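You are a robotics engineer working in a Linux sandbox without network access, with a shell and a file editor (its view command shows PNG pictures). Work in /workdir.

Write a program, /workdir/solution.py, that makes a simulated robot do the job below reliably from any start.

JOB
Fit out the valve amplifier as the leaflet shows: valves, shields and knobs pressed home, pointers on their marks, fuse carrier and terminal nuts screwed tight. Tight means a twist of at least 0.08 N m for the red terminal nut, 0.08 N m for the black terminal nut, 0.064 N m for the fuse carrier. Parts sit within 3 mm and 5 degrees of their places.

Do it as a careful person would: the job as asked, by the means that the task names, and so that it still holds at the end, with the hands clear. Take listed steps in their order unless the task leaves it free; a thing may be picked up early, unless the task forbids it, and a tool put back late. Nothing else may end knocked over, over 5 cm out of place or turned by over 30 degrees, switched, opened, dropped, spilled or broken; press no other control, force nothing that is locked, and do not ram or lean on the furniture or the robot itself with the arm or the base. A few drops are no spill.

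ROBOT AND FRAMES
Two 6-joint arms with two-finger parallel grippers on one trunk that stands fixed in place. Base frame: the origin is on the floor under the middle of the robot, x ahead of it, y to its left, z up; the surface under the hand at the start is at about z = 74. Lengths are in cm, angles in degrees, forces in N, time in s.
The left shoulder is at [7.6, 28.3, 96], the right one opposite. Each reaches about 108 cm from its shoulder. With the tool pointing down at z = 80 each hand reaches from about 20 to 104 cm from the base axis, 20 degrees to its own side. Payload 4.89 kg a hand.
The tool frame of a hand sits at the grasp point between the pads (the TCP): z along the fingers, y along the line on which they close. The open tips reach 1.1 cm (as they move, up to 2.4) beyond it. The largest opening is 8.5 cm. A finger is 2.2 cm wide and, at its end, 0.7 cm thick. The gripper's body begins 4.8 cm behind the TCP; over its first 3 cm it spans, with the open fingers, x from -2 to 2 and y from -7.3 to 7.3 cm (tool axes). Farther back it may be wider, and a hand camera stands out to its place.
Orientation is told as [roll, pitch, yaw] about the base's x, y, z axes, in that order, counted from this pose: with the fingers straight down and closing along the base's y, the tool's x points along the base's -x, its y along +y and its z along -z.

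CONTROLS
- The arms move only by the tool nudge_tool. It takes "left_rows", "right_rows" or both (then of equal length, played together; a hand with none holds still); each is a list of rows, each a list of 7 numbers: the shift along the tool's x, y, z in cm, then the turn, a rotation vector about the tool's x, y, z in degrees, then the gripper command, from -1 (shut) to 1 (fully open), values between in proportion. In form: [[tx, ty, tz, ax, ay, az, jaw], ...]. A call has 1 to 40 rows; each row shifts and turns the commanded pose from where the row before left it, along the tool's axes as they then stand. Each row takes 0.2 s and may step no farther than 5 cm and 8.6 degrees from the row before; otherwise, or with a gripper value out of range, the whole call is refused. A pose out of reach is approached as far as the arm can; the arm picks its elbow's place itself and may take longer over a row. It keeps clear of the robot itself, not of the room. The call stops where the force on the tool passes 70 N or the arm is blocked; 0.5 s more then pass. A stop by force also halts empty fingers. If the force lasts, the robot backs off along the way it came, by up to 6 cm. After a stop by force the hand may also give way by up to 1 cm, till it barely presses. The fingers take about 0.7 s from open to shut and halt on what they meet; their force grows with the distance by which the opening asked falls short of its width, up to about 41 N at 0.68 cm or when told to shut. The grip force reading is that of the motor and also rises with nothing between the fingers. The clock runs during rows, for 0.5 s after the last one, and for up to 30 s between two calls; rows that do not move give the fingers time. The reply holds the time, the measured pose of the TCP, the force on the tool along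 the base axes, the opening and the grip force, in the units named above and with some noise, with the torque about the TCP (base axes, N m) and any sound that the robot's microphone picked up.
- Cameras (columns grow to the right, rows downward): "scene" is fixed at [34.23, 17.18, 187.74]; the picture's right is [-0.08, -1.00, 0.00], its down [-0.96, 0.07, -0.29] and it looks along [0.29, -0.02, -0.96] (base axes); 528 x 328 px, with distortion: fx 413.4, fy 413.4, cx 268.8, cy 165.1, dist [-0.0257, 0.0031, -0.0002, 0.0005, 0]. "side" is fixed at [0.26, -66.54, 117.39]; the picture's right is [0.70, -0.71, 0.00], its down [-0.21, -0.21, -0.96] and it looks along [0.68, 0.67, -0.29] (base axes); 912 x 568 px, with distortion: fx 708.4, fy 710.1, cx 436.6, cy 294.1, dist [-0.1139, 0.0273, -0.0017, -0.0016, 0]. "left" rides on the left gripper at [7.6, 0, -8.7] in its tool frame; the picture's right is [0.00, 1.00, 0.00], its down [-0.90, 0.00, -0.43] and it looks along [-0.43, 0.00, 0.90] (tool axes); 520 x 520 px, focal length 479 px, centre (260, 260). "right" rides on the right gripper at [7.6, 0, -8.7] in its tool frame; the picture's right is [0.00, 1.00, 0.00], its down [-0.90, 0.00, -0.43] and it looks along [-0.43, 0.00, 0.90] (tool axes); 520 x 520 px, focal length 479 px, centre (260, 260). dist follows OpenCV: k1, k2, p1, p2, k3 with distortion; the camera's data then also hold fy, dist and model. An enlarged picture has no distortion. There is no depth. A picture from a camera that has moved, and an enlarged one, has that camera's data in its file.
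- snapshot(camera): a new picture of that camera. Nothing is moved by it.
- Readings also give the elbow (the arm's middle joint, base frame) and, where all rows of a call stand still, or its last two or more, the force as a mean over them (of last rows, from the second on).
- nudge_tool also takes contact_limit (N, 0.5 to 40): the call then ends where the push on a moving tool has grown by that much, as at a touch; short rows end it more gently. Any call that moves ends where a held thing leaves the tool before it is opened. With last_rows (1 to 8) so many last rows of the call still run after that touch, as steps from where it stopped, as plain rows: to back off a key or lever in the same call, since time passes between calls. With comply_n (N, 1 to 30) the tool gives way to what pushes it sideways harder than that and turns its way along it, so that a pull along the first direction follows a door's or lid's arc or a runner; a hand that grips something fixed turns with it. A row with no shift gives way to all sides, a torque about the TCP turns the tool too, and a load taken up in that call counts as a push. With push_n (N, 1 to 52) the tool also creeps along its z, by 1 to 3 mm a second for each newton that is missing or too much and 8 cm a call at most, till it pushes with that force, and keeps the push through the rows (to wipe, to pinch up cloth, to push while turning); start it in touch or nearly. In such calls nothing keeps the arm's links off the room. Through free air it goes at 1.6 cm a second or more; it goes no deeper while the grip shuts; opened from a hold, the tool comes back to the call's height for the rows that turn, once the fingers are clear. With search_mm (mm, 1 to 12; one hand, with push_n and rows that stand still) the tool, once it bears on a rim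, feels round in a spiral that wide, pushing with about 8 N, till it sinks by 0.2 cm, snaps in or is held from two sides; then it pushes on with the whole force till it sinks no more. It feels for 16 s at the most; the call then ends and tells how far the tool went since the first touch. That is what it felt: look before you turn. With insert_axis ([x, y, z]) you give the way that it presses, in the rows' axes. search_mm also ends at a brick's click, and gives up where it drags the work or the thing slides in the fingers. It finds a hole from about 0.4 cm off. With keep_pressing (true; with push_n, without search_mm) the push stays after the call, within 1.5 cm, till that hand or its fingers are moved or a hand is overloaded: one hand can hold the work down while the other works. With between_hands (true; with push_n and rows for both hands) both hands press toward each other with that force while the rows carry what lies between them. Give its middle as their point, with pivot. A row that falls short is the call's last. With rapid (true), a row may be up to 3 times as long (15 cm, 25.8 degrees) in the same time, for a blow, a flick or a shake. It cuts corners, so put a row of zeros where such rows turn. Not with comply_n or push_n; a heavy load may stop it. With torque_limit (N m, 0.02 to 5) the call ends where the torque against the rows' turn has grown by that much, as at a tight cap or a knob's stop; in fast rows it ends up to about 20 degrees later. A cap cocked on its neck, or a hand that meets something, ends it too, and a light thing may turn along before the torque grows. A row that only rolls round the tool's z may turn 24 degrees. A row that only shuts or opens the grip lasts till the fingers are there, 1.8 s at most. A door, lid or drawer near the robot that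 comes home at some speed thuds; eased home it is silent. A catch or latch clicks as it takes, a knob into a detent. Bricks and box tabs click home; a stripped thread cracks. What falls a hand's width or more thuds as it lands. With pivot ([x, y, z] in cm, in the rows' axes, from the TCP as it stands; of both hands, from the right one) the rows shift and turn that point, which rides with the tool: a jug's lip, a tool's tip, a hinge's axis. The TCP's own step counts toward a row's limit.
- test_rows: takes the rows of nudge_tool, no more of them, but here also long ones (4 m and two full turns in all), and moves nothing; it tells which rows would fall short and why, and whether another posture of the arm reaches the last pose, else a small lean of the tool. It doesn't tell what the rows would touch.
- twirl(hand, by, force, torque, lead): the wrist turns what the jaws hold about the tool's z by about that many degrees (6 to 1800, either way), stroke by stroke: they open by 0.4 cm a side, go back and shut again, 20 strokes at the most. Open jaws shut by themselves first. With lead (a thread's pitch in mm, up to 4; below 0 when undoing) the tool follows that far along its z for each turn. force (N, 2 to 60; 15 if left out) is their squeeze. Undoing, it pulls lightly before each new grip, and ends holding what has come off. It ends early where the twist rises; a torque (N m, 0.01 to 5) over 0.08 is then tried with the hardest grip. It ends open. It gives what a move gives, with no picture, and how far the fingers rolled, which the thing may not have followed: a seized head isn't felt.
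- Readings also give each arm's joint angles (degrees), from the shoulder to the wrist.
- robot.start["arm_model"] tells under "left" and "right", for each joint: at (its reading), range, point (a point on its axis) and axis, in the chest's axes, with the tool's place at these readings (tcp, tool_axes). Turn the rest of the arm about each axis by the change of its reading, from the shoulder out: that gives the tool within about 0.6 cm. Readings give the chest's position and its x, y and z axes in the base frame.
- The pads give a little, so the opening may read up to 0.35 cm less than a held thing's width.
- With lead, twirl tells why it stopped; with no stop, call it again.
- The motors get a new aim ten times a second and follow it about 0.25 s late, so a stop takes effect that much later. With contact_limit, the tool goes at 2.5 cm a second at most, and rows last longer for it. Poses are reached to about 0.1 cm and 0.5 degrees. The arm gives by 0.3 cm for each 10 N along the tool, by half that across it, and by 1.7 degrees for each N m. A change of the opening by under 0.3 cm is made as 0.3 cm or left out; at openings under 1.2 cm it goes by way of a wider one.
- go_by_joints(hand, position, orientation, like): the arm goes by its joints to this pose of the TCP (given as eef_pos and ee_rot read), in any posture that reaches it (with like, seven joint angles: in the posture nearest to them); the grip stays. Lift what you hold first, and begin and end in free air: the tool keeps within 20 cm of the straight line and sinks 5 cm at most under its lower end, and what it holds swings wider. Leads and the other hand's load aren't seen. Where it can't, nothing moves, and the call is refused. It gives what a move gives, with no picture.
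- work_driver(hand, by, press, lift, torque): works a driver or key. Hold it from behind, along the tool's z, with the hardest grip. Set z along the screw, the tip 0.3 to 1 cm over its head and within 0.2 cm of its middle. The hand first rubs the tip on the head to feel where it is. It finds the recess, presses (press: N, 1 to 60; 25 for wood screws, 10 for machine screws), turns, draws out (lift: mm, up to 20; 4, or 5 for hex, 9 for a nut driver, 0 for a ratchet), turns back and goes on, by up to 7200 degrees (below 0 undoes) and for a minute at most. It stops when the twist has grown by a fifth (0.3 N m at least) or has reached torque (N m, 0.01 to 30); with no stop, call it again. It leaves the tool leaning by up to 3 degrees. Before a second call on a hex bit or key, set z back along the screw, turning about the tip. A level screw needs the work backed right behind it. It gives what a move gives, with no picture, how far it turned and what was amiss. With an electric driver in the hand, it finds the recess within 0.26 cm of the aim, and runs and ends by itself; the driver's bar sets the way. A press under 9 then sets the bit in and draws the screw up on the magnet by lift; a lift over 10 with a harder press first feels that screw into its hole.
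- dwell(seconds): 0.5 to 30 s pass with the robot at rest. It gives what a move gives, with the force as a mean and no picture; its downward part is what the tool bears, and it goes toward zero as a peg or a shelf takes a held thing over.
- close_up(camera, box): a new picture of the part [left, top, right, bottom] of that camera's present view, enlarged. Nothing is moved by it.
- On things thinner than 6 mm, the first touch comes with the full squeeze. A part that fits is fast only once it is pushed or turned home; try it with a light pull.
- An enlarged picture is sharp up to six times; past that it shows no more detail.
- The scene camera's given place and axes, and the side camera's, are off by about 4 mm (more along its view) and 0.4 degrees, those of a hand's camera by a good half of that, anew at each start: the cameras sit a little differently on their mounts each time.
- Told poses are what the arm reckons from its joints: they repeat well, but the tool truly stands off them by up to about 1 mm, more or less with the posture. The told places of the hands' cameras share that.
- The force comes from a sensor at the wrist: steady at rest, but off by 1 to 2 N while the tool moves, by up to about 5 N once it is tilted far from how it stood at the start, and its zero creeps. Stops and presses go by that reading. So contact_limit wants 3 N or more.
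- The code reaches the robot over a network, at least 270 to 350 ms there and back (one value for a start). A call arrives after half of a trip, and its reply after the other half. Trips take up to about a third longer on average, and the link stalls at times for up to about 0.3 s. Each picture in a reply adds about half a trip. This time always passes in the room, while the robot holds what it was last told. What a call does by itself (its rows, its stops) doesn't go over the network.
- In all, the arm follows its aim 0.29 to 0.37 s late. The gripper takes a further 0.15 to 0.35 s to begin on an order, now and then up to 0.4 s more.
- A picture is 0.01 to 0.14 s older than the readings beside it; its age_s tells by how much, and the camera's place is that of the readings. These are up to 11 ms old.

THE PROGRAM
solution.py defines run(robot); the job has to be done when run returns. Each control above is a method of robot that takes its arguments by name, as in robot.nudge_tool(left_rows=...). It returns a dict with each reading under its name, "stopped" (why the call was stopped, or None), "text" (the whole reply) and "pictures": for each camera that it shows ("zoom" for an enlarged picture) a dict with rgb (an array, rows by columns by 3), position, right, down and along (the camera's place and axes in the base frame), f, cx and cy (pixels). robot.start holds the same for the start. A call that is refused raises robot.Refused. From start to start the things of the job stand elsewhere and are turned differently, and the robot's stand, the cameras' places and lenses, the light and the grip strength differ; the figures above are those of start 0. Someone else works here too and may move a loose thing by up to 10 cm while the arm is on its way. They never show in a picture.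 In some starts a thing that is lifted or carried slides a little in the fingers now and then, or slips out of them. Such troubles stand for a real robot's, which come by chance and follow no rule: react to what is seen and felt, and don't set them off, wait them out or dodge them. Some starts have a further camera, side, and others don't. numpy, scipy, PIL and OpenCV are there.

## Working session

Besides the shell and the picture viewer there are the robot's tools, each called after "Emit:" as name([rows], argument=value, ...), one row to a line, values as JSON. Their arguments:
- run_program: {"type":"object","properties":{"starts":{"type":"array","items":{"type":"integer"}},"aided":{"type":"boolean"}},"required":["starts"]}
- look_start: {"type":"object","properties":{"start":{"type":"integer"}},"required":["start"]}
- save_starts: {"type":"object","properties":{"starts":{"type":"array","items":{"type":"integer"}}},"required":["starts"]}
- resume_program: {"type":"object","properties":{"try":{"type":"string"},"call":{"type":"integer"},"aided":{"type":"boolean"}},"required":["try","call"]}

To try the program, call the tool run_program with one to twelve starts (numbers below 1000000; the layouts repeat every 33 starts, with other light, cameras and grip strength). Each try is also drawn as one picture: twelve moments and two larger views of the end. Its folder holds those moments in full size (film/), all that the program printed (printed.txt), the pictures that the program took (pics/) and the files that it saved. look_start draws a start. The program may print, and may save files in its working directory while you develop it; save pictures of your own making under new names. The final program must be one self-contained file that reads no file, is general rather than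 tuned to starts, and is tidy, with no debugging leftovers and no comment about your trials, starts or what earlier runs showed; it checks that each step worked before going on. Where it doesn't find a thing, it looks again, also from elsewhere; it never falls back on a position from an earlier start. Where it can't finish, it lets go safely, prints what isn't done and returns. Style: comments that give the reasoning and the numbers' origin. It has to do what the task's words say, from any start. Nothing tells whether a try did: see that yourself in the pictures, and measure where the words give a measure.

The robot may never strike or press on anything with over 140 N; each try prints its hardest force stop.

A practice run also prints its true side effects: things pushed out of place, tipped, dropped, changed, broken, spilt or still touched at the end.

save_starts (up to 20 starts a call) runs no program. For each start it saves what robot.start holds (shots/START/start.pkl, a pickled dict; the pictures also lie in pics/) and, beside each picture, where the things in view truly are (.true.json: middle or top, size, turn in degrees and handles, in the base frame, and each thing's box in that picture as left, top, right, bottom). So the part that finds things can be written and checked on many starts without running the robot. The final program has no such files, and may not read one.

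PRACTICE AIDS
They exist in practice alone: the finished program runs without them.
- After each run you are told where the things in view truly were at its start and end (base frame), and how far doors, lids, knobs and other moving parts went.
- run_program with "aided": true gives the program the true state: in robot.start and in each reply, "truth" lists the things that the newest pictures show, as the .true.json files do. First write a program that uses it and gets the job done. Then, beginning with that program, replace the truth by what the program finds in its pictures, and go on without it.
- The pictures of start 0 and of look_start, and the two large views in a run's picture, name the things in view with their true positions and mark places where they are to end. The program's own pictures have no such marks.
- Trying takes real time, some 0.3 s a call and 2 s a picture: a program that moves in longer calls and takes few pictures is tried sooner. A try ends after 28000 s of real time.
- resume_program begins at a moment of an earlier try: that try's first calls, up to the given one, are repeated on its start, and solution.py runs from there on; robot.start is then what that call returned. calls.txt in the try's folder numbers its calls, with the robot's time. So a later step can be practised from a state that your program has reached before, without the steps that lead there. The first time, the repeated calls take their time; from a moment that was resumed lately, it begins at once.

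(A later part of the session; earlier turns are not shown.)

```bash
cd /workdir && cat src/65_parts.py
```

```text
# ----------------------------------------------------------------------------
# Finding the parts
# ----------------------------------------------------------------------------

LEAST_MERIT, CLOSE_MERIT, SURE_MERIT = 0.25, 0.33, 0.45


def part_edges(part, views, reach):
    found = []
    for view in views:
        points, tangents, seen = part.shape.edges(part.pose.p, part.axis, view.camera.p)
        seen = seen & view.shows(points)
        if seen.sum() > 5:
            found.append(find_edges(view, points[seen], tangents[seen], reach))
    return found


def fitted(part, views, leeway, axes=np.eye(3), reaches=(0.4, 0.3, 0.2, 0.12), pivot=0.5):
    """The part moved onto its edges in the views, and their support. It has so much leeway
    along these axes (cm) and about them (radians), at this share of its length."""
    basis, drift = np.kron(np.eye(2), axes), np.zeros(6)
    for reach in reaches:
        found, about = part_edges(part, views, reach), part.pose.p + pivot * (part.top - part.pose.p)
        if not found:
            return part, 0.0
        jacobian = np.vstack([slopes(edges, about) for edges in found]) @ basis
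        step = robust_step(jacobian, found, reach / 2, drift, leeway)
        drift += step
        part = replace(part, pose=moved(part.pose, basis @ step, about))
    return part, support(part_edges(part, views, 0.12))


def poses_of(shape, guesses):
    """Poses from rows of: the middle, and the axis at any length."""
    axes = unit(guesses[:, 3:])
    return Pose(guesses[:, :3] - axes * shape.length / 2, axes_about(axes))


def float_height(bench, shape, poses):
    """How far a part so placed is above the ground."""
    s = np.linspace(0, shape.length, 9)
    axis = poses.R[..., 2]
    points = bench.local(poses.p[:, None] + s[:, None] * axis[:, None])
    radii = np.array([shape.radius_at(a) for a in s]) * length(axis[:, None, :2])
    in_hole = (length(points[:, :1, :2] - RACK_HOLES[:, :2]) < 0.4).any(-1) & (axis[:, 2] > 0.97)
    return (points[..., 2] - radii - ground_height(points)).min(-1) + in_hole * shape.sections[0].s1


def likeness(bench, shape, poses, views):
    """How well the tints agree with a part so placed, 1 at best, less for floating or sinking."""
    tints = tints_at(views, place(poses, shape.inside))
    agree = np.take_along_axis(tints, shape.inside_tints[None, :, None], -1)[..., 0].mean(-1)
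    return agree - 0.3 * np.maximum(np.abs(float_height(bench, shape, poses)) - 0.15, 0)


def outline_score(shape, poses, views, width):
    """The share of a part's edges that have an edge of the pictures within `width`."""
    total, count = 0, 3
    for view in views:
        points, tangents, seen = (a[:, ::2] for a in shape.edges(poses.p, poses.R[..., 2], view.camera.p))
        seen = seen & view.shows(points)
        total = total + (crispness(view, points, tangents, width) * seen).sum(-1)
        count = count + seen.sum(-1)
    return total / count


def thinned(points, spacing):
    """The numbers of those points that keep this far from all earlier ones."""
    left, kept = np.arange(len(points)), []
    while len(left):
        kept.append(left[0])
        left = left[length(points[left] - points[left[0]]) > spacing]
    return np.array(kept, int)


def spots(bench, views, around=None, radius=np.inf):
    """Points just above the ground where the tints say that something is."""
    xy = grid(np.arange(*TABLE[0], 0.4), np.arange(*TABLE[1], 0.4))
    xy = xy[(length(xy[:, None] - RACK_HOLES[:, :2]) > RACK_HOLES[:, 3] + 0.5).all(-1)]
    points = bench.at(*xy.T, ground_height(xy) + 1.1)
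    if around is not None:
        points = points[length((points - around)[:, :2]) < radius]
    tints = tints_at(views, points)
    strength = np.maximum(tints[:, [TINTS.index(a) for a in ("grey", "red", "brown")]].sum(-1),
                          0.7 * tints[:, TINTS.index("dim")])
    points = points[np.argsort(-strength)[:min((strength > 0.3).sum(), 5000)]]
    return points[thinned(points, 0.7)]


def resting_guesses(bench, shape, places):
    """For each place, the ways in which a shape can stand there or lie across it."""
    axes = np.vstack([UP, -UP, heading(middles(24) * 360)])
    guesses = np.dstack(np.broadcast_arrays(*places.T[..., None], *axes.T)).reshape(-1, 6)
    guesses[:, 2] -= float_height(bench, shape, poses_of(shape, guesses))
    return guesses.reshape(len(places), len(axes), 6)


def nearest_views(views, point, count):
    """The views that show the point in most detail."""
    return sorted((view for view in views if view.shows(point)),
                  key=lambda view: length(view.camera.p - point) / view.f)[:count]


def best_fit(bench, shape, guesses, views):
    """The best fit that these guesses lead to, as (merit, part). The best guess that
    stands, the best on its head and a few that lie each get their chance."""
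    def score(rows):
        poses = poses_of(shape, rows)
        return outline_score(shape, poses, views, 0.15) + likeness(bench, shape, poses, views)

    guesses = guesses[np.argsort(-score(guesses))]
    lying = guesses[np.abs(guesses[:, 5]) < 0.5]
    guesses = np.vstack([guesses[guesses[:, 5] > 0.5][:1], guesses[guesses[:, 5] < -0.5][:1],
                         lying[thinned(lying[:, 3:], 0.45)[:4]]])
    lies = np.abs(guesses[:, None, 5:]) < 0.5
    spread = np.where(lies, [0.25, 0.25, 0.1, 0.12, 0.12, 0.01 * shape.length], [0.25, 0.25, 0.05, 0, 0, 0])
    guesses, scores = climb(score, guesses, spread, rounds=4, tries=20)
    fits = [fitted(Part(shape, Pose(*pose)), views, [0.5] * 3 + [0.3] * 3, reaches=(0.3, 0.2, 0.12))
            for pose in zip(*poses_of(shape, guesses[scores > scores.max() - 0.3]))]
    return max(((merit(bench, part, views, edges), part) for part, edges in fits), key=lambda a: a[0])


def candidates(bench, shape, views, places, count):
    """The shape fitted at the places whose tints suit it best, as (merit, part)."""
    guesses = resting_guesses(bench, shape, places)
    scores = likeness(bench, shape, poses_of(shape, guesses.reshape(-1, 6)), views).reshape(len(places), -1)
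    rankings = [(np.s_[:], scores.max(1), count)]
    if shape.large:
        # A standing valve shows little of its tints from above, so its outline counts too.
        standing = np.where(scores[:, 0] > 0.3, scores[:, 0], 0)
        if standing.any():
            poses = poses_of(shape, guesses[standing > 0, 0])
            standing[standing > 0] += 3 * outline_score(shape, poses, views, 0.35)
        rankings.append((np.s_[:1], standing, 4))
    found = []
    for ways, ranking, count in rankings:
        order = np.argsort(-ranking)
        for k in order[thinned(places[order], 0.8 + shape.radius)[:count]]:
            if ranking[k] > 0.3:
                near = (length(places - places[k]) < 1.3)[:, None] & (scores[:, ways] > scores[k, ways].max() - 0.5)
                found.append(best_fit(bench, shape, guesses[:, ways][near], nearest_views(views, places[k], 4)))
    return found


def in_racks(bench, shape, views):
    """The shape fitted in each rack hole that is made for it, as (merit, part)."""
    plug, found = shape.sections[0], []
    for x, y, z, radius in RACK_HOLES:
        part = Part(shape, Pose(bench.at(x, y, z - plug.s1), bench.frame.R))
        if 0 < radius - plug.r0 < 0.2 and plug.s1 < shape.length - 1.2:
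            near = nearest_views(views, part.middle, 4)
            part, edges = fitted(part, near, [0.1] * 3 + [0.03] * 3, reaches=(0.25, 0.15))
            found.append((merit(bench, part, near, edges), part))
    return found


def merit(bench, part, views, edges):
    """How sure it is that the part is there. The edges count most."""
    return edges * (0.4 + 0.6 * max(likeness(bench, part.shape, stack([part.pose]), views)[0], 0))


def overlap(part, solids):
    core = np.linspace(part.pose.p, part.top, 12)[1:-1]
    return min(clearance(solids, *part.spheres()), clearance(solids, core, 0.25)) < -0.45


def find_parts(bench, views, wanted, around=None, radius=np.inf):
    """Looks for these shapes wherever no known part lies. Large shapes come first,
    since a small one can pass for a piece of them. Of each size the sure finds come
    first, which leaves fewer places to try for the rest."""
    wanted, found = list(wanted), []
    places = spots(bench, views, around, radius)
    for large, least in itertools.product((True, False), (SURE_MERIT, LEAST_MERIT)):
        taken = [solid for part in bench.parts + found for solid in part.solids()]
        places = places[clearance(taken, places[:, None], 0) > 0.2]
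        options = []
        for shape in dict.fromkeys(a for a in wanted if a.large == large):
            options += in_racks(bench, shape, views)
            if len(places):
                options += candidates(bench, shape, views, places, 4 + 2 * wanted.count(shape))
        for score, part in sorted(options, key=lambda a: -a[0]):
            if score > least and part.shape in wanted and not overlap(part, taken):
                wanted.remove(part.shape)
                found.append(part)
                taken += part.solids()
    return found


def top_views(part, views):
    """The views that show the part's top face at a slant of 20 degrees or more."""
    return [view for view in views if view.shows(part.top) and angle(view.camera.p - part.top, part.axis) < 70]


def read_pointer(knob, views):
    """The knob with its x along its pointer, a bright bar on its top, and how
    clearly that shows, from 0 to 1."""
    rolls = knob.pose.R @ turn(np.arange(0, 360, 4)[:, None] * UP)
    marks = grid(np.linspace(0.25, 1.05, 6), (0, -0.25, 0.25), [POINTER_HEIGHT])
    contrast = 0
    for view in views:
        pixels = view.project(place(Pose(knob.pose.p, rolls), marks))[0]
        light = sample(view.colour, pixels).mean(-1).reshape(len(rolls), -1, 3)
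        contrast = contrast + np.clip((light[..., 0] - light[..., 1:].max(-1)) / 0.4, 0, 1).mean(-1) / len(views)
    R = rolls[contrast.argmax()]
    # The bar's long edges give its direction. Its offset is left free, so that a
    # small error in the knob's place does not pass for a turn.
    marks = grid(np.linspace(0.25, 1.15, 16), (-POINTER_HALF_WIDTH, POINTER_HALF_WIDTH), [POINTER_HEIGHT])
    for _ in range(3):
        turns = []
        for view in views:
            points = place(Pose(knob.pose.p, R), marks)
            edges = find_edges(view, points, np.tile(R[:, 0], (len(marks), 1)), 0.09)
            terms = np.column_stack([marks[:, 0], marks[:, 1] > 0, marks[:, 1] < 0])
            jacobian = dot(edges.normals, R[:, 1])[:, None] * terms
            turns.append(robust_step(jacobian, [edges], 0.03, np.zeros(3), [1, 0.3, 0.3])[0])
        R = R @ turn(np.degrees(np.mean(turns)) * UP)
    return replace(knob, pose=Pose(knob.pose.p, R)), contrast.max()


def top_mark(part, views):
    """How clearly what marks a knob's or a shield's top shows there; a half if it can't be seen."""
    views = top_views(part, views)
    if not views or part.shape not in (KNOB, SHIELD):
        return 0.5
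    if part.shape is KNOB:
        return read_pointer(part, views)[1]
    rim = heading(middles(24) * 360) @ part.pose.R.T
    return support([find_edges(view, part.top + SHIELD_HOLE * rim, np.cross(part.axis, rim), 0.15)
                    for view in views], 0.07)


def measured(bench, part, views):
    """The part as close views show it, and its merit. From afar a stubby part may
    have been taken to lie any way round, and a shield's ends look alike."""
    options = [fitted(part, views, [0.5] * 3 + [0.3] * 3)[0]]
    if not part.shape.large:
        guesses = resting_guesses(bench, part.shape, part.middle[None])[0]
        options.append(best_fit(bench, part.shape, guesses, views)[1])
    rated = []
    for guess in options + [a.flipped() for a in options]:
        guess, edges = fitted(guess, views, [0.3] * 3 + [0.2] * 3, reaches=(0.3, 0.2, 0.12))
        score = merit(bench, guess, views, edges)
        rated.append((score + 0.5 * top_mark(guess, views), score, guess))
    _, score, part = max(rated, key=lambda a: a[0])
    if angle(part.axis, UP) < 4:
        # It stands on its foot, so it is as upright as the bench is level.
        part = replace(part, pose=swung(part.pose, UP, part.middle))
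    if part.shape is KNOB and top_views(part, views):
        part = read_pointer(part, top_views(part, views))[0]
    return part, score


def way_up_is_clear(part, views):
    return part.shape not in (KNOB, SHIELD) or top_mark(part, views) > 0.58


def in_hand(held, views):
    """The held part, in the tool frame, as the views show it, and its edges' support. The first
    view is its own hand's. The pads keep it in their middle plane, but in that it may have slid,
    and turned about the grip. In one view its distance shows only by its size, which is too unsure
    (a nut is an octagon, 1.85 to 2 cm across): then it is taken to slide only along itself."""
    shape, tool, stereo = held.shape, views[0].tool, len(views) > 1
    own, sight = (np.column_stack([np.cross(Y, a), Y, a]) for a in (held.axis, unit((held.middle - CAMERA.p) * (X + UP))))
    share = np.clip(dot(1.2 * UP - held.pose.p, held.axis) / shape.length, 0, 1)
    grip = held.pose.p + share * (held.top - held.pose.p)

    def posed(slides):
        turned = turn(slides[:, 2:] * Y)
        return compose(tool, compose(Pose(slides[:, :2] @ own.T[::2] + grip - turned @ grip, turned), held.pose))

    def score(slides):
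        return outline_score(shape, posed(slides), views, 0.12) - 0.03 * length(slides * [1, 1, 0.1])

    steps = np.linspace(-1.5, 1.5, 11)
    slides = grid(steps if stereo else [0], steps, np.linspace(-24, 24, 9))
    slides, _ = climb(score, slides[np.argsort(-score(slides))[:4]], (0.15 * stereo, 0.15, 3), rounds=4, tries=20)
    # The part counts as where it was gripped, within a millimetre, unless another
    # place suits clearly better.
    part, edges = fitted(Part(shape, compose(tool, held.pose)), views,
                         [0.1, 0.08, 0.1 if stereo else 0.03, 0.01, 0.04, 0.01], tool.R @ sight, (0.2, 0.15, 0.1), share)
    to_beat = edges + 0.15
    for pose in zip(*posed(slides)):
        other, its_edges = fitted(Part(shape, Pose(*pose)), views,
                                  [0.3 if stereo else 0.03, 0.08, 0.3, 0.01, 0.15, 0.01], tool.R @ own, (0.2, 0.15, 0.1), share)
        if its_edges > to_beat:
            part, edges, to_beat = other, its_edges, its_edges
    if shape is KNOB:
        part = read_pointer(part, views[:1])[0]
    return Part(shape, compose(inverse(tool), part.pose)), edges


def bareness(bench, part, seat, views):
    """How clearly those edges show that a part on this seat would hide."""
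    found = []
    for view in views:
        under = [Part(seat.shape, Pose(bench.foot_of(seat), bench.chassis.R))]
        under += [a for a in bench.parts if a.seat is seat and a.shape is not part.shape]
        points, tangents, seen = under[-1].shape.edges(under[-1].pose.p, UP, view.camera.p)
        seen &= view.shows(points) & hidden(part.solids(), view.camera.p, points + 0.1 * UP)
        if seen.sum() > 5:
            found.append(find_edges(view, points[seen], tangents[seen], 0.12))
    return support(found)


def seen_on_seat(bench, step, seat, views):
    """The step's part as the views show it on this seat, and its edges' support. From above
    its height shows poorly, so it counts as home unless another height suits clearly better."""
    home, shape = bench.home(step, seat), step.shape

    def posed(guesses):
        axes = unit(np.column_stack([np.radians(guesses[:, :2]), np.ones(len(guesses))]))
        return Pose(home.p + guesses[:, 2:] * UP, axes_about(axes, home.R[:, 0]))

    # Only a tall part can lean by much: its foot has a little play in the seat.
    leans = np.arange(-6, 7, 1.5) if shape.length > 5 else [0]
    best, most = None, -1
    for height in np.arange(0, step.rim - step.home + 0.2, 0.25):
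        guesses = posed(grid(leans, leans, [height]))
        guess = Part(shape, pick_out(guesses, outline_score(shape, guesses, views, 0.1).argmax()))
        part, edges = fitted(guess, views, [0.05, 0.05, 0.15 if height else 0.08, 0.03, 0.03, 0.01],
                             reaches=(0.2, 0.15, 0.1), pivot=0.1)
        if edges - 0.05 * (height > 0) > most:
            best, most = (part, edges), edges - 0.05 * (height > 0)
    part, edges = best
    if shape is KNOB and top_views(part, views):
        part = read_pointer(part, top_views(part, views))[0]
    return part, edges
```

```bash
cd /workdir && cat src/70_arms.py
```

```text
# ----------------------------------------------------------------------------
# Moving the arms
# ----------------------------------------------------------------------------

# Per row: a little under the 5 cm and 8.6 degrees that nudge_tool allows.
FREE_STEP, CARRY_STEP, NEAR_STEP, TURN_STEP = 4.7, 3.5, 2.0, 8.2
MAX_ROWS = 40
# Room kept on the way. The arm cuts corners and lags, by up to a centimetre.
TRAVEL_ROOM = 1.6
# The growth of the force that counts as a touch; the sensor is off by 2 N on the move.
TOUCH = 4.5

# Where an idle hand waits: off the table's front corner, out of the other one's way.
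PARKED = {hand: Pose(np.array([33, SIDE[hand] * 58, TABLE_HEIGHT + 30]), tool_axes(0, 0, 0)) for hand in HANDS}

# Directions from which a camera may look at a place: up to 66 degrees off the vertical.
LOOKOUTS = np.array([UP] + [
    np.cos(np.radians(lean)) * UP + np.sin(np.radians(lean)) * heading(a)
    for lean in (11, 22, 33, 44, 55, 66) for a in middles(min(lean // 2 + 1, 20)) * 360])


def line(start, end):
    """The straight path between two poses, as a function of 0..1."""
    about = turn_between(start.R, end.R)
    return lambda t: Pose(start.p + t[:, None] * (end.p - start.p), start.R @ turn(t[:, None] * about))


def joint_path(hand, poses):
    """The path through these poses that is straight in the joints, so that it
    stays within reach and within the joints' ranges."""
    joints = posture(hand, stack(poses)).joints
    way = np.append(0, np.cumsum(length(np.diff(joints, axis=0) * [1, 1, 1, 0.4, 0.4, 0.2]) + 1e-6))
    return lambda t: tool_pose(hand, np.stack([np.interp(t * way[-1], way, q) for q in joints.T], -1))


def paced(path, step):
    """Poses along a path, a row apart, with a gentle start and end."""
    t = np.linspace(0, 1, 301)
    poses = path(t)
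    effort = np.maximum(length(np.diff(poses.p, axis=0)) / step,
                        length(turn_between(poses.R[:-1], poses.R[1:])) / TURN_STEP)
    effort = np.append(0, np.cumsum(effort + 1e-9))
    for count in itertools.count(1):
        pace = np.minimum(1, 0.4 * np.minimum(np.arange(count) + 1, count - np.arange(count)))
        if pace.sum() >= effort[-1]:
            return path(np.interp(np.cumsum(pace) * effort[-1] / pace.sum(), effort, t))


def inward(hand, point):
    """The level direction from a point to the arm's shoulder."""
    return unit((SHOULDER * [1, SIDE[hand], 1] - point) * [1, 1, 0])


def raised(hand, pose, height):
    """The pose lifted to this height, and drawn towards the shoulder as far as it
    must be to stay within reach."""
    p = pose.p + max(height - pose.p[2], 0) * UP + np.arange(0, 30, 0.5)[:, None] * inward(hand, pose.p)
    reached = posture(hand, Pose(p, np.broadcast_to(pose.R, (len(p), 3, 3)))).slack > -1
    return Pose(p[reached.argmax()], pose.R) if reached.any() else pose


class Link:
    """The robot's controls and its newest readings."""

    def __init__(self, robot):
        self.robot, self.reading = robot, robot.start
        self.snaps = 0  # how often a push fit was heard to go home

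    def call(self, control, **arguments):
        try:
            reply = getattr(self.robot, control)(**arguments)
        except self.robot.Refused as refusal:
            raise Trouble(f"{control} was refused: {refusal}") from None
        if "left_eef_pos" in reply:
            self.reading = reply
        self.snaps += "snap" in str(reply.get("heard"))
        return reply


class Arm:
    def __init__(self, hand, link, bench):
        self.hand, self.link, self.bench = hand, link, bench
        self.other = None
        self.asked_opening = FULL_OPENING
        self.held, self.held_width = None, 0.0
        self.mount = IDENTITY  # how the camera sits against its told place

    def read(self, name):
        return np.array(self.link.reading[f"{self.hand}_{name}"], float)

    @property
    def pose(self):
        return Pose(self.read("eef_pos"), tool_axes(*self.read("ee_rot")))

    @property
    def opening(self):
        return float(np.clip(self.read("grip_width"), 0, FULL_OPENING))

    def solids(self):
        return arm_solids(self.hand, self.pose, self.opening)

    def load(self):
        """What the hand holds, where it is now."""
        return self.held and Part(self.held.shape, compose(self.pose, self.held.pose))

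    def obstacles(self):
        # While the other arm works, this one gives it a wide berth: the robot's own
        # guard stops the arms well before they would touch.
        berth = 5.0 if self.other.held else 0.0
        other = [replace(solid, half=solid.half + berth) for solid in self.other.solids()]
        return self.bench.obstacles() + self.bench.cloths + other

    def room(self, poses, obstacles, opening=None, with_load=True):
        """For each pose, the least gap between the obstacles and the arm, the
        hand and what it carries; -1 if it is out of reach."""
        if opening is None:
            opening = self.opening if self.held else self.asked_opening
        centres, radii = hand_spheres(opening)
        if self.held and with_load:
            load, load_radii = self.held.spheres()
            centres, radii = np.vstack([centres, load]), np.append(radii, load_radii)
        arm_centres, arm_radii = arm_spheres(self.hand, poses)
        gap = clearance(obstacles, np.concatenate([place(poses, centres), arm_centres], -2),
                        np.append(radii, arm_radii))
        return np.where(posture(self.hand, poses).slack > -5, gap, -1)

    def rows(self, *legs):
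        """Rows from the present pose through these stacks of poses."""
        p, R = map(np.concatenate, zip(stack([self.pose]), *legs))
        shifts = (np.diff(p, axis=0)[:, None] @ R[:-1])[:, 0]
        return [self.row(*step) for step in zip(shifts, turn_between(R[:-1], R[1:]))]

    def row(self, shift=(0, 0, 0), about=(0, 0, 0)):
        jaw = np.clip(2 * self.asked_opening / FULL_OPENING - 1, -1, 1)
        return [float(a) for a in (*shift, *about, jaw)]

    def nudge(self, rows, **options):
        for first in range(0, len(rows), MAX_ROWS):
            reply = self.link.call("nudge_tool", **{self.hand + "_rows": rows[first:first + MAX_ROWS]},
                                   **options)
            if reply["stopped"]:
                break
        return reply

    def follow(self, path, step):
        """Runs along a path through free air, and checks that it got there."""
        poses = paced(path, step)
        reply = self.nudge(self.rows(poses) + [self.row()])
        self.check_grip()
        if reply["stopped"]:
            raise Trouble(f"the {self.hand} arm was stopped on its way: {reply['stopped']}")
        if length(self.pose.p - poses.p[-1]) > 1.5:
            raise Trouble(f"the {self.hand} arm fell short of where it was sent")

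    def move(self, goal, step=NEAR_STEP):
        self.follow(line(self.pose, goal), step)

    def feel(self, start, goal, step):
        """Goes to a start close by and from there straight to the goal, unless it
        touches something first; tells whether it did."""
        legs = paced(line(self.pose, start), step), paced(line(start, goal), step)
        reply = self.nudge(self.rows(*legs), contact_limit=TOUCH)
        self.check_grip()
        return bool(reply["stopped"])

    def push(self, force, **search):
        """Pushes straight down with this force, and eases off again. Gives the
        height of the fingertips under the load."""
        down = -self.pose.R[2]
        # The tool creeps the faster the more force is missing, so a hard push
        # is made in two stages, lest it overshoot.
        for stage in (force / 2, force) if force > 35 else (force,):
            self.nudge([self.row()] * 8, push_n=stage, insert_axis=down.tolist(), **search)
        self.check_grip()
        height = self.pose.p[2] - tip_reach(self.opening) * down[2]
        # The arm gives 0.3 cm for each 10 N. A search takes that load off by itself.
        if not search:
            self.nudge([self.row(-0.016 * force * down)] * 2)
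        return height

    def wipe(self, by):
        """Shifts the tool slowly while it bears down lightly on what it touches."""
        rows = [self.row()] * 3 + self.rows(paced(line(self.pose, shifted(self.pose, by)), 0.25))
        self.nudge(rows + [self.row()] * 3, push_n=TOUCH, insert_axis=(-self.pose.R[2]).tolist())

    def grip(self, opening):
        self.asked_opening = opening
        return self.nudge([self.row()])

    def take(self, part):
        """Notes a part that the fingers have shut on, and so drawn into their middle plane."""
        by_ends = abs(part.axis[1]) > 0.7
        pose = swung(part.pose, unit(part.axis * (Y if by_ends else X + UP)), part.middle)
        self.held, self.held_width = Part(part.shape, shifted(pose, -part.middle * Y)), self.opening

    def holds(self):
        return self.opening > 0.6 * self.held_width

    def check_grip(self):
        if self.held and not self.holds():
            raise Trouble(f"the {self.held.shape.name} has slipped out of the fingers")

    def twirl(self, degrees, torque):
        """Turns what is between the fingers along its thread. Gives how far the fingers
        rolled before the twist rose to this torque, or None if it never did."""
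        reply = self.link.call("twirl", hand=self.hand, by=degrees, force=15, torque=torque,
                               lead=float(np.sign(degrees)) * THREAD_PITCH)
        self.asked_opening = self.opening
        return abs(reply["fingers rolled"]) if "torque" in (reply["stopped"] or "") else None

    def in_the_open(self, pose, obstacles):
        """The pose, lifted straight up out of a narrow place if it is in one."""
        lifted = stack([raised(self.hand, pose, pose.p[2] + k) for k in range(12)])
        room = self.room(lifted, obstacles)
        room[np.minimum.accumulate(room) < min(room[0], 0.5) - 0.3] = -1
        return pick_out(lifted, np.minimum(room, TRAVEL_ROOM + 0.4).argmax())

    def route(self, start, goal, obstacles):
        """The lowest free path between two poses, or None. A low path is short,
        and what may slip from the fingers on it does not fall far."""
        ends = self.room(stack([start, goal]), obstacles) - 0.15
        halfway = pick_out(joint_path(self.hand, [start, goal])(np.array([0.5])), 0)
        for height, back in ((0, 0), (8, 0), (13, 0), (18, 0), (23, 0), (18, 15), (29, 0),
                             (29, 15), (36, 0), (36, 25), (45, 10)):
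            height += TABLE_HEIGHT
            stops = [start, raised(self.hand, start, height), raised(self.hand, goal, height), goal]
            if back:
                stops.insert(2, raised(self.hand, shifted(halfway, -back * X), height))
            path = joint_path(self.hand, stops)
            poses = path(np.linspace(0, 1, 70))
            # Near its ends a path can't have more room than they have.
            wanted = np.minimum.reduce([np.full(70, TRAVEL_ROOM)] + [
                room + 0.15 * length(poses.p - end.p) for room, end in zip(ends, (start, goal))])
            if (self.room(poses, obstacles) >= wanted).all():
                return path
        return None

    def try_travel(self, goal):
        """Goes to the goal if there is a free way; tells whether there was. Narrow
        places are left and entered in moves of their own, which cut no corners."""
        obstacles = self.obstacles()
        start, end = (self.in_the_open(pose, obstacles) for pose in (self.pose, goal))
        path = self.route(start, end, obstacles)
        if path is not None:
            if length(start.p - self.pose.p) > 0.5:
                self.move(start)
            self.follow(path, CARRY_STEP if self.held else FREE_STEP)
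            if length(end.p - goal.p) > 0.5:
                self.move(goal)
        return path is not None

    def travel(self, goal):
        if not self.try_travel(goal):
            raise Trouble(f"there is no free way for the {self.hand} arm")

    def park(self):
        if length(self.pose.p - PARKED[self.hand].p) > 5:
            self.travel(PARKED[self.hand])

    def look_at(self, target, distance, cost, facing=None):
        """Goes to the best free pose from which the camera looks at the target; tells whether
        there is one. `cost` rates the camera's places; 1 is worth as much as a 120 degree move."""
        rolls = np.arange(0, 360, 30)
        eyes = np.repeat(target + distance * LOOKOUTS, len(rolls), 0)
        axes = axes_about(unit(target - eyes), X) @ turn(np.tile(rolls, len(LOOKOUTS))[:, None] * UP)
        poses = compose(Pose(eyes, axes), inverse(CAMERA))
        there = posture(self.hand, poses)
        way = np.abs(there.joints - posture(self.hand, self.pose).joints).max(-1)
        costs = np.repeat(cost(target + distance * LOOKOUTS), len(rolls)) + way / 120
        if facing is not None:
            costs += angle(axes[..., 1] * [1, 1, 0], facing) / 30
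        order = [k for k in np.argsort(costs) if there.slack[k] > 2 and np.isfinite(costs[k])]
        obstacles = self.obstacles()
        for first in range(0, len(order), 30):
            batch = pick_out(poses, order[first:first + 30])
            # The fingers must be free to open and to shut there.
            rooms = [self.room(batch, obstacles, opening) for opening in np.linspace(0, FULL_OPENING, 3)]
            free = np.min(rooms, 0) > TRAVEL_ROOM + 0.6
            if free.any() and self.try_travel(pick_out(batch, free.argmax())):
                return True
        return False

    def picture(self, enlarged=False):
        if enlarged:
            picture = self.link.call("close_up", camera=self.hand, box=[130, 130, 390, 390])["pictures"]["zoom"]
        else:
            picture = self.link.call("snapshot", camera=self.hand)["pictures"][self.hand]
        view = View(picture, self.hand, self.mount)
        view.reading = self.pose
        view.blockers = finger_solids(view.tool, self.opening) + self.other.solids()
        return view
```

```bash
cd /workdir && cat src/75_plans.py
```

```text
# ----------------------------------------------------------------------------
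# Choosing how to take a part from one place to another
# ----------------------------------------------------------------------------

# A part is held across its diameter, so its axis lies in the pads' plane. The slant
# is the angle from the tool's z to the part's foot, towards the camera. With a slant
# of 45 degrees a lying part is picked up and stood upright with the hand leaning
# equally far, and the camera sees its foot. Only to get it out of a tight spot may a
# short part be held by its two ends; such a grip has no slant.
Grips = namedtuple("Grips", "held width slant cost")
# `pick` and `put` are the tool's poses at the two ends, each with the pose from
# which the hand comes in. `goal` is where that leaves the part.
Stop = namedtuple("Stop", "tool above")
Plan = namedtuple("Plan", "cost hand pick put goal opening width")
# A stroke moves a part over its ground with the shut fingertips. They come down at `pick`,
# behind the part to shove it or on top of it to roll it, and shift `by` so much.
Stroke = namedtuple("Stroke", "cost hand pick by rolls opening width", defaults=[0, 0])

# How finely grips are tried: the step of the roll about the part's axis, the depths of
# the part's axis behind the fingertips, and the room left between pad and part as the
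# hand comes down. In a tight spot a pad may graze the part, which then rolls aside.
Search = namedtuple("Search", "roll_step depths rooms")
ROOMY = Search(15, (0.05, 0.3, 0.6, 1.0, 1.4, 1.9), (0.55, 0.3))
TIGHT = Search(6, (0.05, 0.25, 0.45, 0.7), (0.25, 0.1))
# The hand comes down on a part, and leaves it, from this far off.
APPROACH = 5.0
# Let go from this height, a part comes to no harm; so the fingers may reach as far below it.
DROP = 0.35
# To shove a part, the fingers come down this far behind it. Shut, they are twice as thick
# as a pad and the link behind it.
SHOVE_GAP, SHUT_THICKNESS = 0.4, 2.7
# A cloth's outline is measured to about half a centimetre, and a pad is 0.7 cm thick.
CLOTH_ROOM = 0.2
# Straight ahead and about halfway out, both arms can lean the hand any way.
EASY_PLACE = (50, 0)
# A plan costs about 1 with room to spare. From this cost on it is a last resort: the
# fingers would shut on a cloth, or the like has already failed twice.
POOR_PLAN = 4.5


@lru_cache
def grips_of(shape, search):
    """The ways to hold a shape. A grip is the better, the longer the line on which
    the pads touch it, even if they are 1.5 mm off their aim."""
    s = np.arange(0.025, shape.length, 0.05)
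    radii = np.array([shape.radius_at(a) for a in s])
    # Pins, domes and a nut's collar are no places to hold; a fuse's stem is, at a pinch.
    holdable = radii > (0 if shape is FUSE_CARRIER and search is TIGHT else min(0.85 * shape.radius, 1.4))
    heights = np.arange(shape.length - 0.15, 0, -0.6 if shape.length > 5 else -0.3)
    found = []
    for slant, height, depth in itertools.product(range(-135, 181, 15), heights, search.depths):
        R = turn((180 + slant) * Y)
        across, inward = np.abs((s - height) * R[0, 2]), depth - (s - height) * R[2, 2]
        # How far inside the pad's outline each point of the axis lies.
        inside = np.minimum.reduce([PAD_HALF_WIDTH - across, inward, PAD_LENGTH - inward])
        radius = radii[inside > -0.25].max()
        touched = (inside > 0.15) & (radii > radius - 0.06) & holdable
        held = Pose((tip_reach(2 * radius) - depth) * UP - height * R[:, 2], R)
        if touched.sum() > 5 and clearance(Part(shape, held).solids(), *hand_spheres(2 * radius + 0.5)) > 0.2:
            # A grip also suffers from being far off the middle, and from being at the pads' very edge.
            cost = (1.2 * max(1 - 0.05 * touched.sum() / min(2.6, 0.75 * shape.length), 0)
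                    + 0.2 * max(abs(s[touched].mean() - shape.length / 2) - 1.5, 0)
                    + 1.5 * max(min(0.8, 0.6 * radius) - inside[touched].max(), 0))
            found.append((held, round(2 * radius, 2), slant, cost))
    if search is TIGHT and shape in (RED_NUT, BLACK_NUT, FUSE_CARRIER, KNOB, SHIELD):
        for x, depth in itertools.product((0, -0.6, 0.6), search.depths[-2:]):
            foot = np.array([x, -shape.length / 2, tip_reach(shape.length) - depth])
            found.append((Pose(foot, axes_about(Y)), shape.length, np.nan, 1.5 + abs(x) - depth))
    held, *rest = zip(*found)
    return Grips(stack(held), *map(np.array, rest))


@lru_cache
def padded_hand(width, room):
    """The hand's spheres with the fingers open, but reaching as far as when they shut
    on this width. They are enlarged by a margin that grows from nothing at the tips."""
    centres, radii = hand_spheres(width + 2 * room)
    centres = centres + (tip_reach(width) - tip_reach(width + 2 * room)) * UP
    behind_tips = tip_reach(width) - centres[:, 2]
    return centres, radii + min(0.8, 2.7 * room) * np.clip((behind_tips - 2) / 8, 0, 1)


class Planner:
    def __init__(self, bench):
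        self.bench = bench
        self.failed = []  # poses of the tool in which something did not work

    @contextmanager
    def trying(self, stop):
        """Notes a stop as one to avoid if what is done there goes wrong."""
        try:
            yield
        except Trouble:
            self.failed.append(stop.tool)
            raise

    def failures(self, tools):
        """For each pose of the tool, how often something has failed in one much like it."""
        return sum((length(tools.p - tool.p) < 1.5) & (dot(tools.R[..., 2], tool.R[:, 2]) > 0.98)
                   & (np.abs(dot(tools.R[..., 1], tool.R[:, 1])) > 0.9) for tool in self.failed)

    def obstacles(self, hand, but):
        other = HANDS[1 - HANDS.index(hand)]
        return self.bench.obstacles(but) + arm_solids(other, PARKED[other], FULL_OPENING)

    def rate(self, hand, tools, widths, room, obstacles):
        """The cost of each of these poses of the tool; infinite where it can't be."""
        slack = posture(hand, tools).slack
        lean = angle(tools.R[..., 2], -UP)
        costs = 0.6 * (lean / 60) ** 2 + np.clip(6 - slack, 0, 6) / 12 + 1.5 * self.failures(tools)
        costs[(slack < -1) | (lean > 80)] = np.inf
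        for width in np.unique(widths):
            centres, radii = padded_hand(width, room)
            # The fingertips rule out most poses, so they are tried first.
            these, tips = (widths == width) & np.isfinite(costs), centres[:, 2] > tip_reach(width) - 1
            spheres = place(pick_out(tools, these), centres[tips]), radii[tips]
            # A cloth that lies at the fingertips may be pinched and carried along.
            pinches = clearance(self.bench.cloths, *spheres) < CLOTH_ROOM
            costs[these] += np.where(clearance(obstacles, *spheres) > room / 6, POOR_PLAN * pinches, np.inf)
            these &= np.isfinite(costs)
            poses = pick_out(tools, these)
            arm_centres, arm_radii = arm_spheres(hand, poses)
            spheres = np.concatenate([place(poses, centres), arm_centres], -2), np.append(radii, arm_radii + 1)
            gap = clearance(obstacles, *spheres)
            # To the rest of the hand a cloth gives way, but it is better left alone.
            into_cloth = np.maximum(0.5 - clearance(self.bench.cloths, *spheres), 0)
            costs[these] += np.where((gap > room / 6) & (into_cloth < 2.5),
                                     2 * np.maximum(0.45 - gap, 0) + 1.2 * into_cloth, np.inf)
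        return costs

    def stop(self, hand, tool, part, width, room, obstacles, upright_only=False):
        """The stop at this pose of the tool, or None. The open hand must be able to
        come in past the part, and the part to leave with the hand: straight up if
        that can be, else along the fingers."""
        centres, radii = padded_hand(width, room)
        load, load_radii = part.spheres()
        for way in (UP, -tool.R[:, 2])[:1 if upright_only else 2]:
            wish = shifted(tool, APPROACH * way)
            above = raised(hand, shifted(wish, (tool.p[2] - wish.p[2]) * UP), wish.p[2])
            poses = line(tool, above)(np.linspace(0, 1, 6))
            gaps = clearance(obstacles, load + (poses.p - tool.p)[:, None], load_radii)
            if (length(above.p - wish.p) < 1.6 and gaps.min() > min(gaps[0], 0) - 0.15
                    and clearance(obstacles + part.solids(), place(poses, centres), radii).min() > 0):
                return Stop(tool, above)
        return None

    def transfer(self, part, goals, search=ROOMY, limit=POOR_PLAN, slants=None, keyed=False, but=()):
        """The best plan that brings the part to one of the goals, which are pairs of a
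        pose and a cost, or None. Unless it is keyed, it may roll about its axis."""
        grips = grips_of(part.shape, search)
        chosen = np.isin(grips.slant, slants) | (slants is None)
        held, widths = pick_out(grips.held, chosen), grips.width[chosen]
        hold = inverse(Pose(held.p[:, None], held.R[:, None]))
        rolled = axes_about(part.axis) @ turn(np.arange(0, 360, search.roll_step)[:, None] * UP)
        picks = compose(Pose(part.pose.p, rolled), hold)
        own = np.repeat(grips.cost[chosen, None], len(rolled), 1)
        if keyed:
            # The pointer stands out from a knob's side, so it should not lie under a pad.
            own += 1.5 * (np.abs(dot(picks.R[..., 1], part.pose.R[:, 0])) > 0.75)
        widths = np.broadcast_to(widths[:, None], own.shape)
        best, least = None, limit
        for room, hand in itertools.product(search.rooms, HANDS):
            obstacles = self.obstacles(hand, [part, *but])
            taking = own + ROOMY.rooms[0] - room + self.rate(hand, picks, widths, room, obstacles)
            rows = np.nonzero(taking.min(1) < least)[0]
            for goal, goal_cost in goals if len(rows) else ():
                puts = compose(Pose(goal.p, goal.R @ part.pose.R.T @ rolled), pick_out(hold, rows))
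                putting = goal_cost + self.rate(hand, puts, widths[rows], room, obstacles)
                costs = taking[rows][:, :, None] + putting[:, None]
                if keyed:
                    costs[:, ~np.eye(len(rolled), dtype=bool)] = np.inf
                costs = costs.reshape(len(rows), -1)
                for k in np.argsort(costs.min(1))[:12]:
                    if costs[k].min() >= least:
                        break
                    i, j = divmod(costs[k].argmin(), len(rolled))
                    width = widths[rows[k], 0]
                    pick = self.stop(hand, pick_out(picks, (rows[k], i)), part, width, room, obstacles)
                    put = pick and self.stop(hand, pick_out(puts, (k, j)), Part(part.shape, goal),
                                             width, room, obstacles, upright_only=True)
                    if put:
                        least = costs[k].min()
                        best = Plan(least, hand, pick, put, goal, width + 2 * room, width)
        return best

    def onto_seat(self, part, step, seat):
        """A plan that takes the part straight to its seat, or None. A threaded one
        only has to be set on its thread; it can be taken afresh to turn it."""
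        goal = shifted(self.bench.home(step, seat), step.thread * UP)
        knob = part.shape is KNOB
        return self.transfer(part, [(goal, 0)], limit=np.inf, slants=[0] if knob else range(61), keyed=knob)

    def from_above(self, part, tips, width, room, rolls=(0,), closing=None):
        """The best hand to come down on a part, with the fingertips at this point when
        they are this far apart, and its stop. It must be free to roll on by these angles, and should
        close along this direction. Beyond an upright hand's reach it may lean a little."""
        best, least = (None, None), np.inf
        for hand, lean in itertools.product(HANDS, np.arange(0, 12, 1.5)):
            obstacles = self.obstacles(hand, [part, part.seat])
            axes = turn(lean * np.cross(UP, inward(hand, part.top))) @ tool_axes(0, 0, 0)
            axes = axes @ turn(np.arange(0, 360, 15)[:, None] * UP)
            tools = Pose(tips - tip_reach(width) * axes[..., 2], axes)
            costs = lean / 3 + self.rate(hand, tools, np.full(len(axes), width), room, obstacles)
            costs = np.mean([np.roll(costs, -roll // 15) for roll in rolls], 0)
            costs += np.abs(posture(hand, tools).joints[:, 5] - rolls[-1] / 2) / 400
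            if closing is not None:
                costs += 30 * np.maximum(np.abs(dot(axes[..., 0], closing)) - 0.13, 0)
            if costs.min() < least:
                tool = pick_out(tools, costs.argmin())
                best, least = (hand, Stop(tool, raised(hand, tool, tool.p[2] + APPROACH))), costs.min()
        return best

    def put_down(self, hand, held, width):
        """The best stop at which the part in this hand can be set down on the table."""
        obstacles, rolls = self.obstacles(hand, []), turn(np.arange(0, 360, 10)[:, None] * UP)
        best, least = None, np.inf
        for goal, goal_cost in self.resting_goals(held):
            tools = compose(Pose(goal.p, goal.R @ rolls), inverse(held.pose))
            costs = goal_cost + self.rate(hand, tools, np.full(len(rolls), width), 0.25, obstacles)
            if costs.min() < least:
                tool = pick_out(tools, costs.argmin())
                best, least = Stop(tool, shifted(tool, APPROACH * UP)), costs.min()
        if best is None:
            raise Trouble(f"the {held.shape.name} can't be set down as it is held")
        return best

    def free_place(self, part):
        """A level place in front of the board that both hands reach with ease, clear of other things."""
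        span = part.shape.length / 2 + 2
        xy = grid(np.arange(TABLE[0][0] + span + 3, BOARD[0][0] - span, 1.5), np.arange(-36, 37, 3))
        points = self.bench.at(*xy.T, 0)
        others = [solid for other in self.bench.parts if other is not part for solid in other.solids()]
        crowding = 3 - clearance(others + self.bench.cloths, points[:, None] + UP, span + 3)
        return points[(crowding + length(points[:, :2] - EASY_PLACE) / 20).argmin()]

    def resting_goals(self, part):
        """Poses in which to let the part go at a free place, with their costs. A stubby one had best
        stand; it lies halfway through being turned over, and stays on its head only if it must."""
        shape, spot = part.shape, self.free_place(part) + DROP * UP
        standing = Pose(spot, np.eye(3))
        on_its_head = Pose(spot + shape.length * UP, axes_about(-UP))
        goals = [(standing, 0), (on_its_head, POOR_PLAN)] if shape.stubby else []
        for axis in heading(middles(8) * 360):
            foot = spot + shape.radius * UP - axis * shape.length / 2
            goals.append((Pose(foot, axes_about(axis)), 2 * shape.stubby))
        return goals

    def aside(self, part, limit=POOR_PLAN, but=()):
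        """A plan that lays the part down where it can be taken in any way, or None."""
        # For a part on its head, to lie is a step forward.
        goals = [(goal, max(cost - 2 * (part.axis[2] < -0.5), 0)) for goal, cost in self.resting_goals(part)]
        return (self.transfer(part, goals, ROOMY, limit, but=but)
                or self.transfer(part, goals, TIGHT, limit, but=but))

    def next_move(self, part, step, seat):
        """The plan to carry out next, or None, and whether it ends on the seat: a detour
        by way of a free place pays if the straight way needs a very poor grip."""
        straight = self.onto_seat(part, step, seat)
        if straight and straight.cost < 2.6:
            return straight, True
        aside = self.aside(part)
        if straight and aside:
            before, part.pose = part.pose, shifted(aside.goal, -DROP * UP)
            onward = self.onto_seat(part, step, seat)
            part.pose = before
            if not onward or aside.cost + onward.cost + 0.8 > straight.cost:
                return straight, True
        elif straight and straight.cost < POOR_PLAN:
            return straight, True
        return aside, False

    def in_the_way(self, part):
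        """A loose neighbour that keeps the hand from this part and can be taken away."""
        def nearness(other):
            return clearance(other.solids(), *part.spheres()) + length(other.middle - part.middle) / 10

        for other in sorted((a for a in self.bench.loose() if a is not part), key=nearness)[:3]:
            if self.aside(part, but=[other]) and self.aside(other):
                return other
        return None

    def can_slide(self, part, by):
        """Whether the part can shift so much on level ground. It must not get any closer
        to what it touches already, though a cloth gives way."""
        centres, radii = part.spheres()
        path = line(part.pose, shifted(part.pose, by))(np.linspace(0, 1, 9))
        centres = centres + 0.2 * UP + (path.p - part.pose.p)[:, None]
        gaps = [clearance(solids, centres, radii) for solids in (self.bench.obstacles([part]), self.bench.cloths)]
        return (all(gap.min() > min(gap[0], 0) - give for gap, give in zip(gaps, (0.1, 0.7)))
                and np.ptp(float_height(self.bench, part.shape, path)) < 0.2
                and within(self.bench.local(part.middle + by), TABLE, -part.shape.length))

    def stroke(self, part, tips, closing, by, rolls, cost):
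        """The stroke that starts with the fingertips at this point, or None."""
        hand, stop = self.from_above(part, tips, 0, 0.05, closing=closing)
        if hand is None or self.failures(stop.tool) > 1:
            return None
        tools = line(stop.tool, shifted(stop.tool, by))(np.linspace(0, 1, 9))
        obstacles, (centres, radii) = self.obstacles(hand, [part]), hand_spheres(0)
        cost += self.rate(hand, tools, np.zeros(9), 0.05, obstacles).mean() / 4 + self.failures(stop.tool)
        room = clearance(obstacles + part.solids(), place(stop.tool, centres), radii)
        return Stroke(cost, hand, stop, by, rolls) if room > 0.12 and np.isfinite(cost) else None

    def strokes(self, part, way, distance):
        """The strokes that move a part this way, the better ones first."""
        centres, radii = part.spheres()
        aside, skew = np.cross(UP, way), length(np.cross(way, part.axis)) * part.lies
        if part.lies and skew > 0.99:
            # Rolled, it moves half as far as the fingers and so falls back under them. It has
            # to stay 3 mm short of their edge, or it would be squeezed out.
            shape = part.shape
            widest = np.mean([s for s in np.linspace(0, shape.length, 50) if shape.radius_at(s) > 0.97 * shape.radius])
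            top, reach = part.pose.p + widest * part.axis + (shape.radius + 0.3) * UP, PAD_HALF_WIDTH - 0.3
            for behind in reach * np.linspace(1, -0.5, 6):
                yield self.stroke(part, top - behind * way, aside, 2 * (behind + reach) * way, True, 1.5 - behind / 2)
        # Shoved askew, it turns and rolls on, to end who knows where.
        back = (dot(centres - part.middle, way) - radii).min() - SHUT_THICKNESS / 2 - SHOVE_GAP
        tips = np.append((part.middle + back * way)[:2], (centres[:, 2] - radii).min() + 0.4)
        for offset in (0, 0.45, -0.45, 0.9, -0.9):
            yield self.stroke(part, tips + offset * aside, way, (distance + SHOVE_GAP) * way, False,
                              distance / 10 + 2 * skew + abs(offset))

    def way_out(self, part):
        """The best stroke that brings a part to where it can be taken, or nearer to that; or None.
        It goes along or across the part, or along the bench, as the walls do."""
        if not part.lies and not part.shape.stubby:
            return None
        lines, found = [self.bench.frame.R[:, 0]] + [part.axis] * int(part.lies), []
        for way in heading(np.add.outer(bearing(np.array(lines)), np.arange(0, 360, 90)).ravel()):
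            for distance in itertools.takewhile(lambda distance: self.can_slide(part, distance * way), (3, 6, 9)):
                stroke = next(filter(None, self.strokes(part, way, distance)), None)
                onward = stroke and self.aside(replace(part, pose=shifted(part.pose, distance * way)), but=[part])
                if onward:
                    found.append(stroke._replace(cost=stroke.cost + onward.cost))
                if onward or not stroke:
                    break
        return min(found, key=lambda stroke: stroke.cost, default=None)
```

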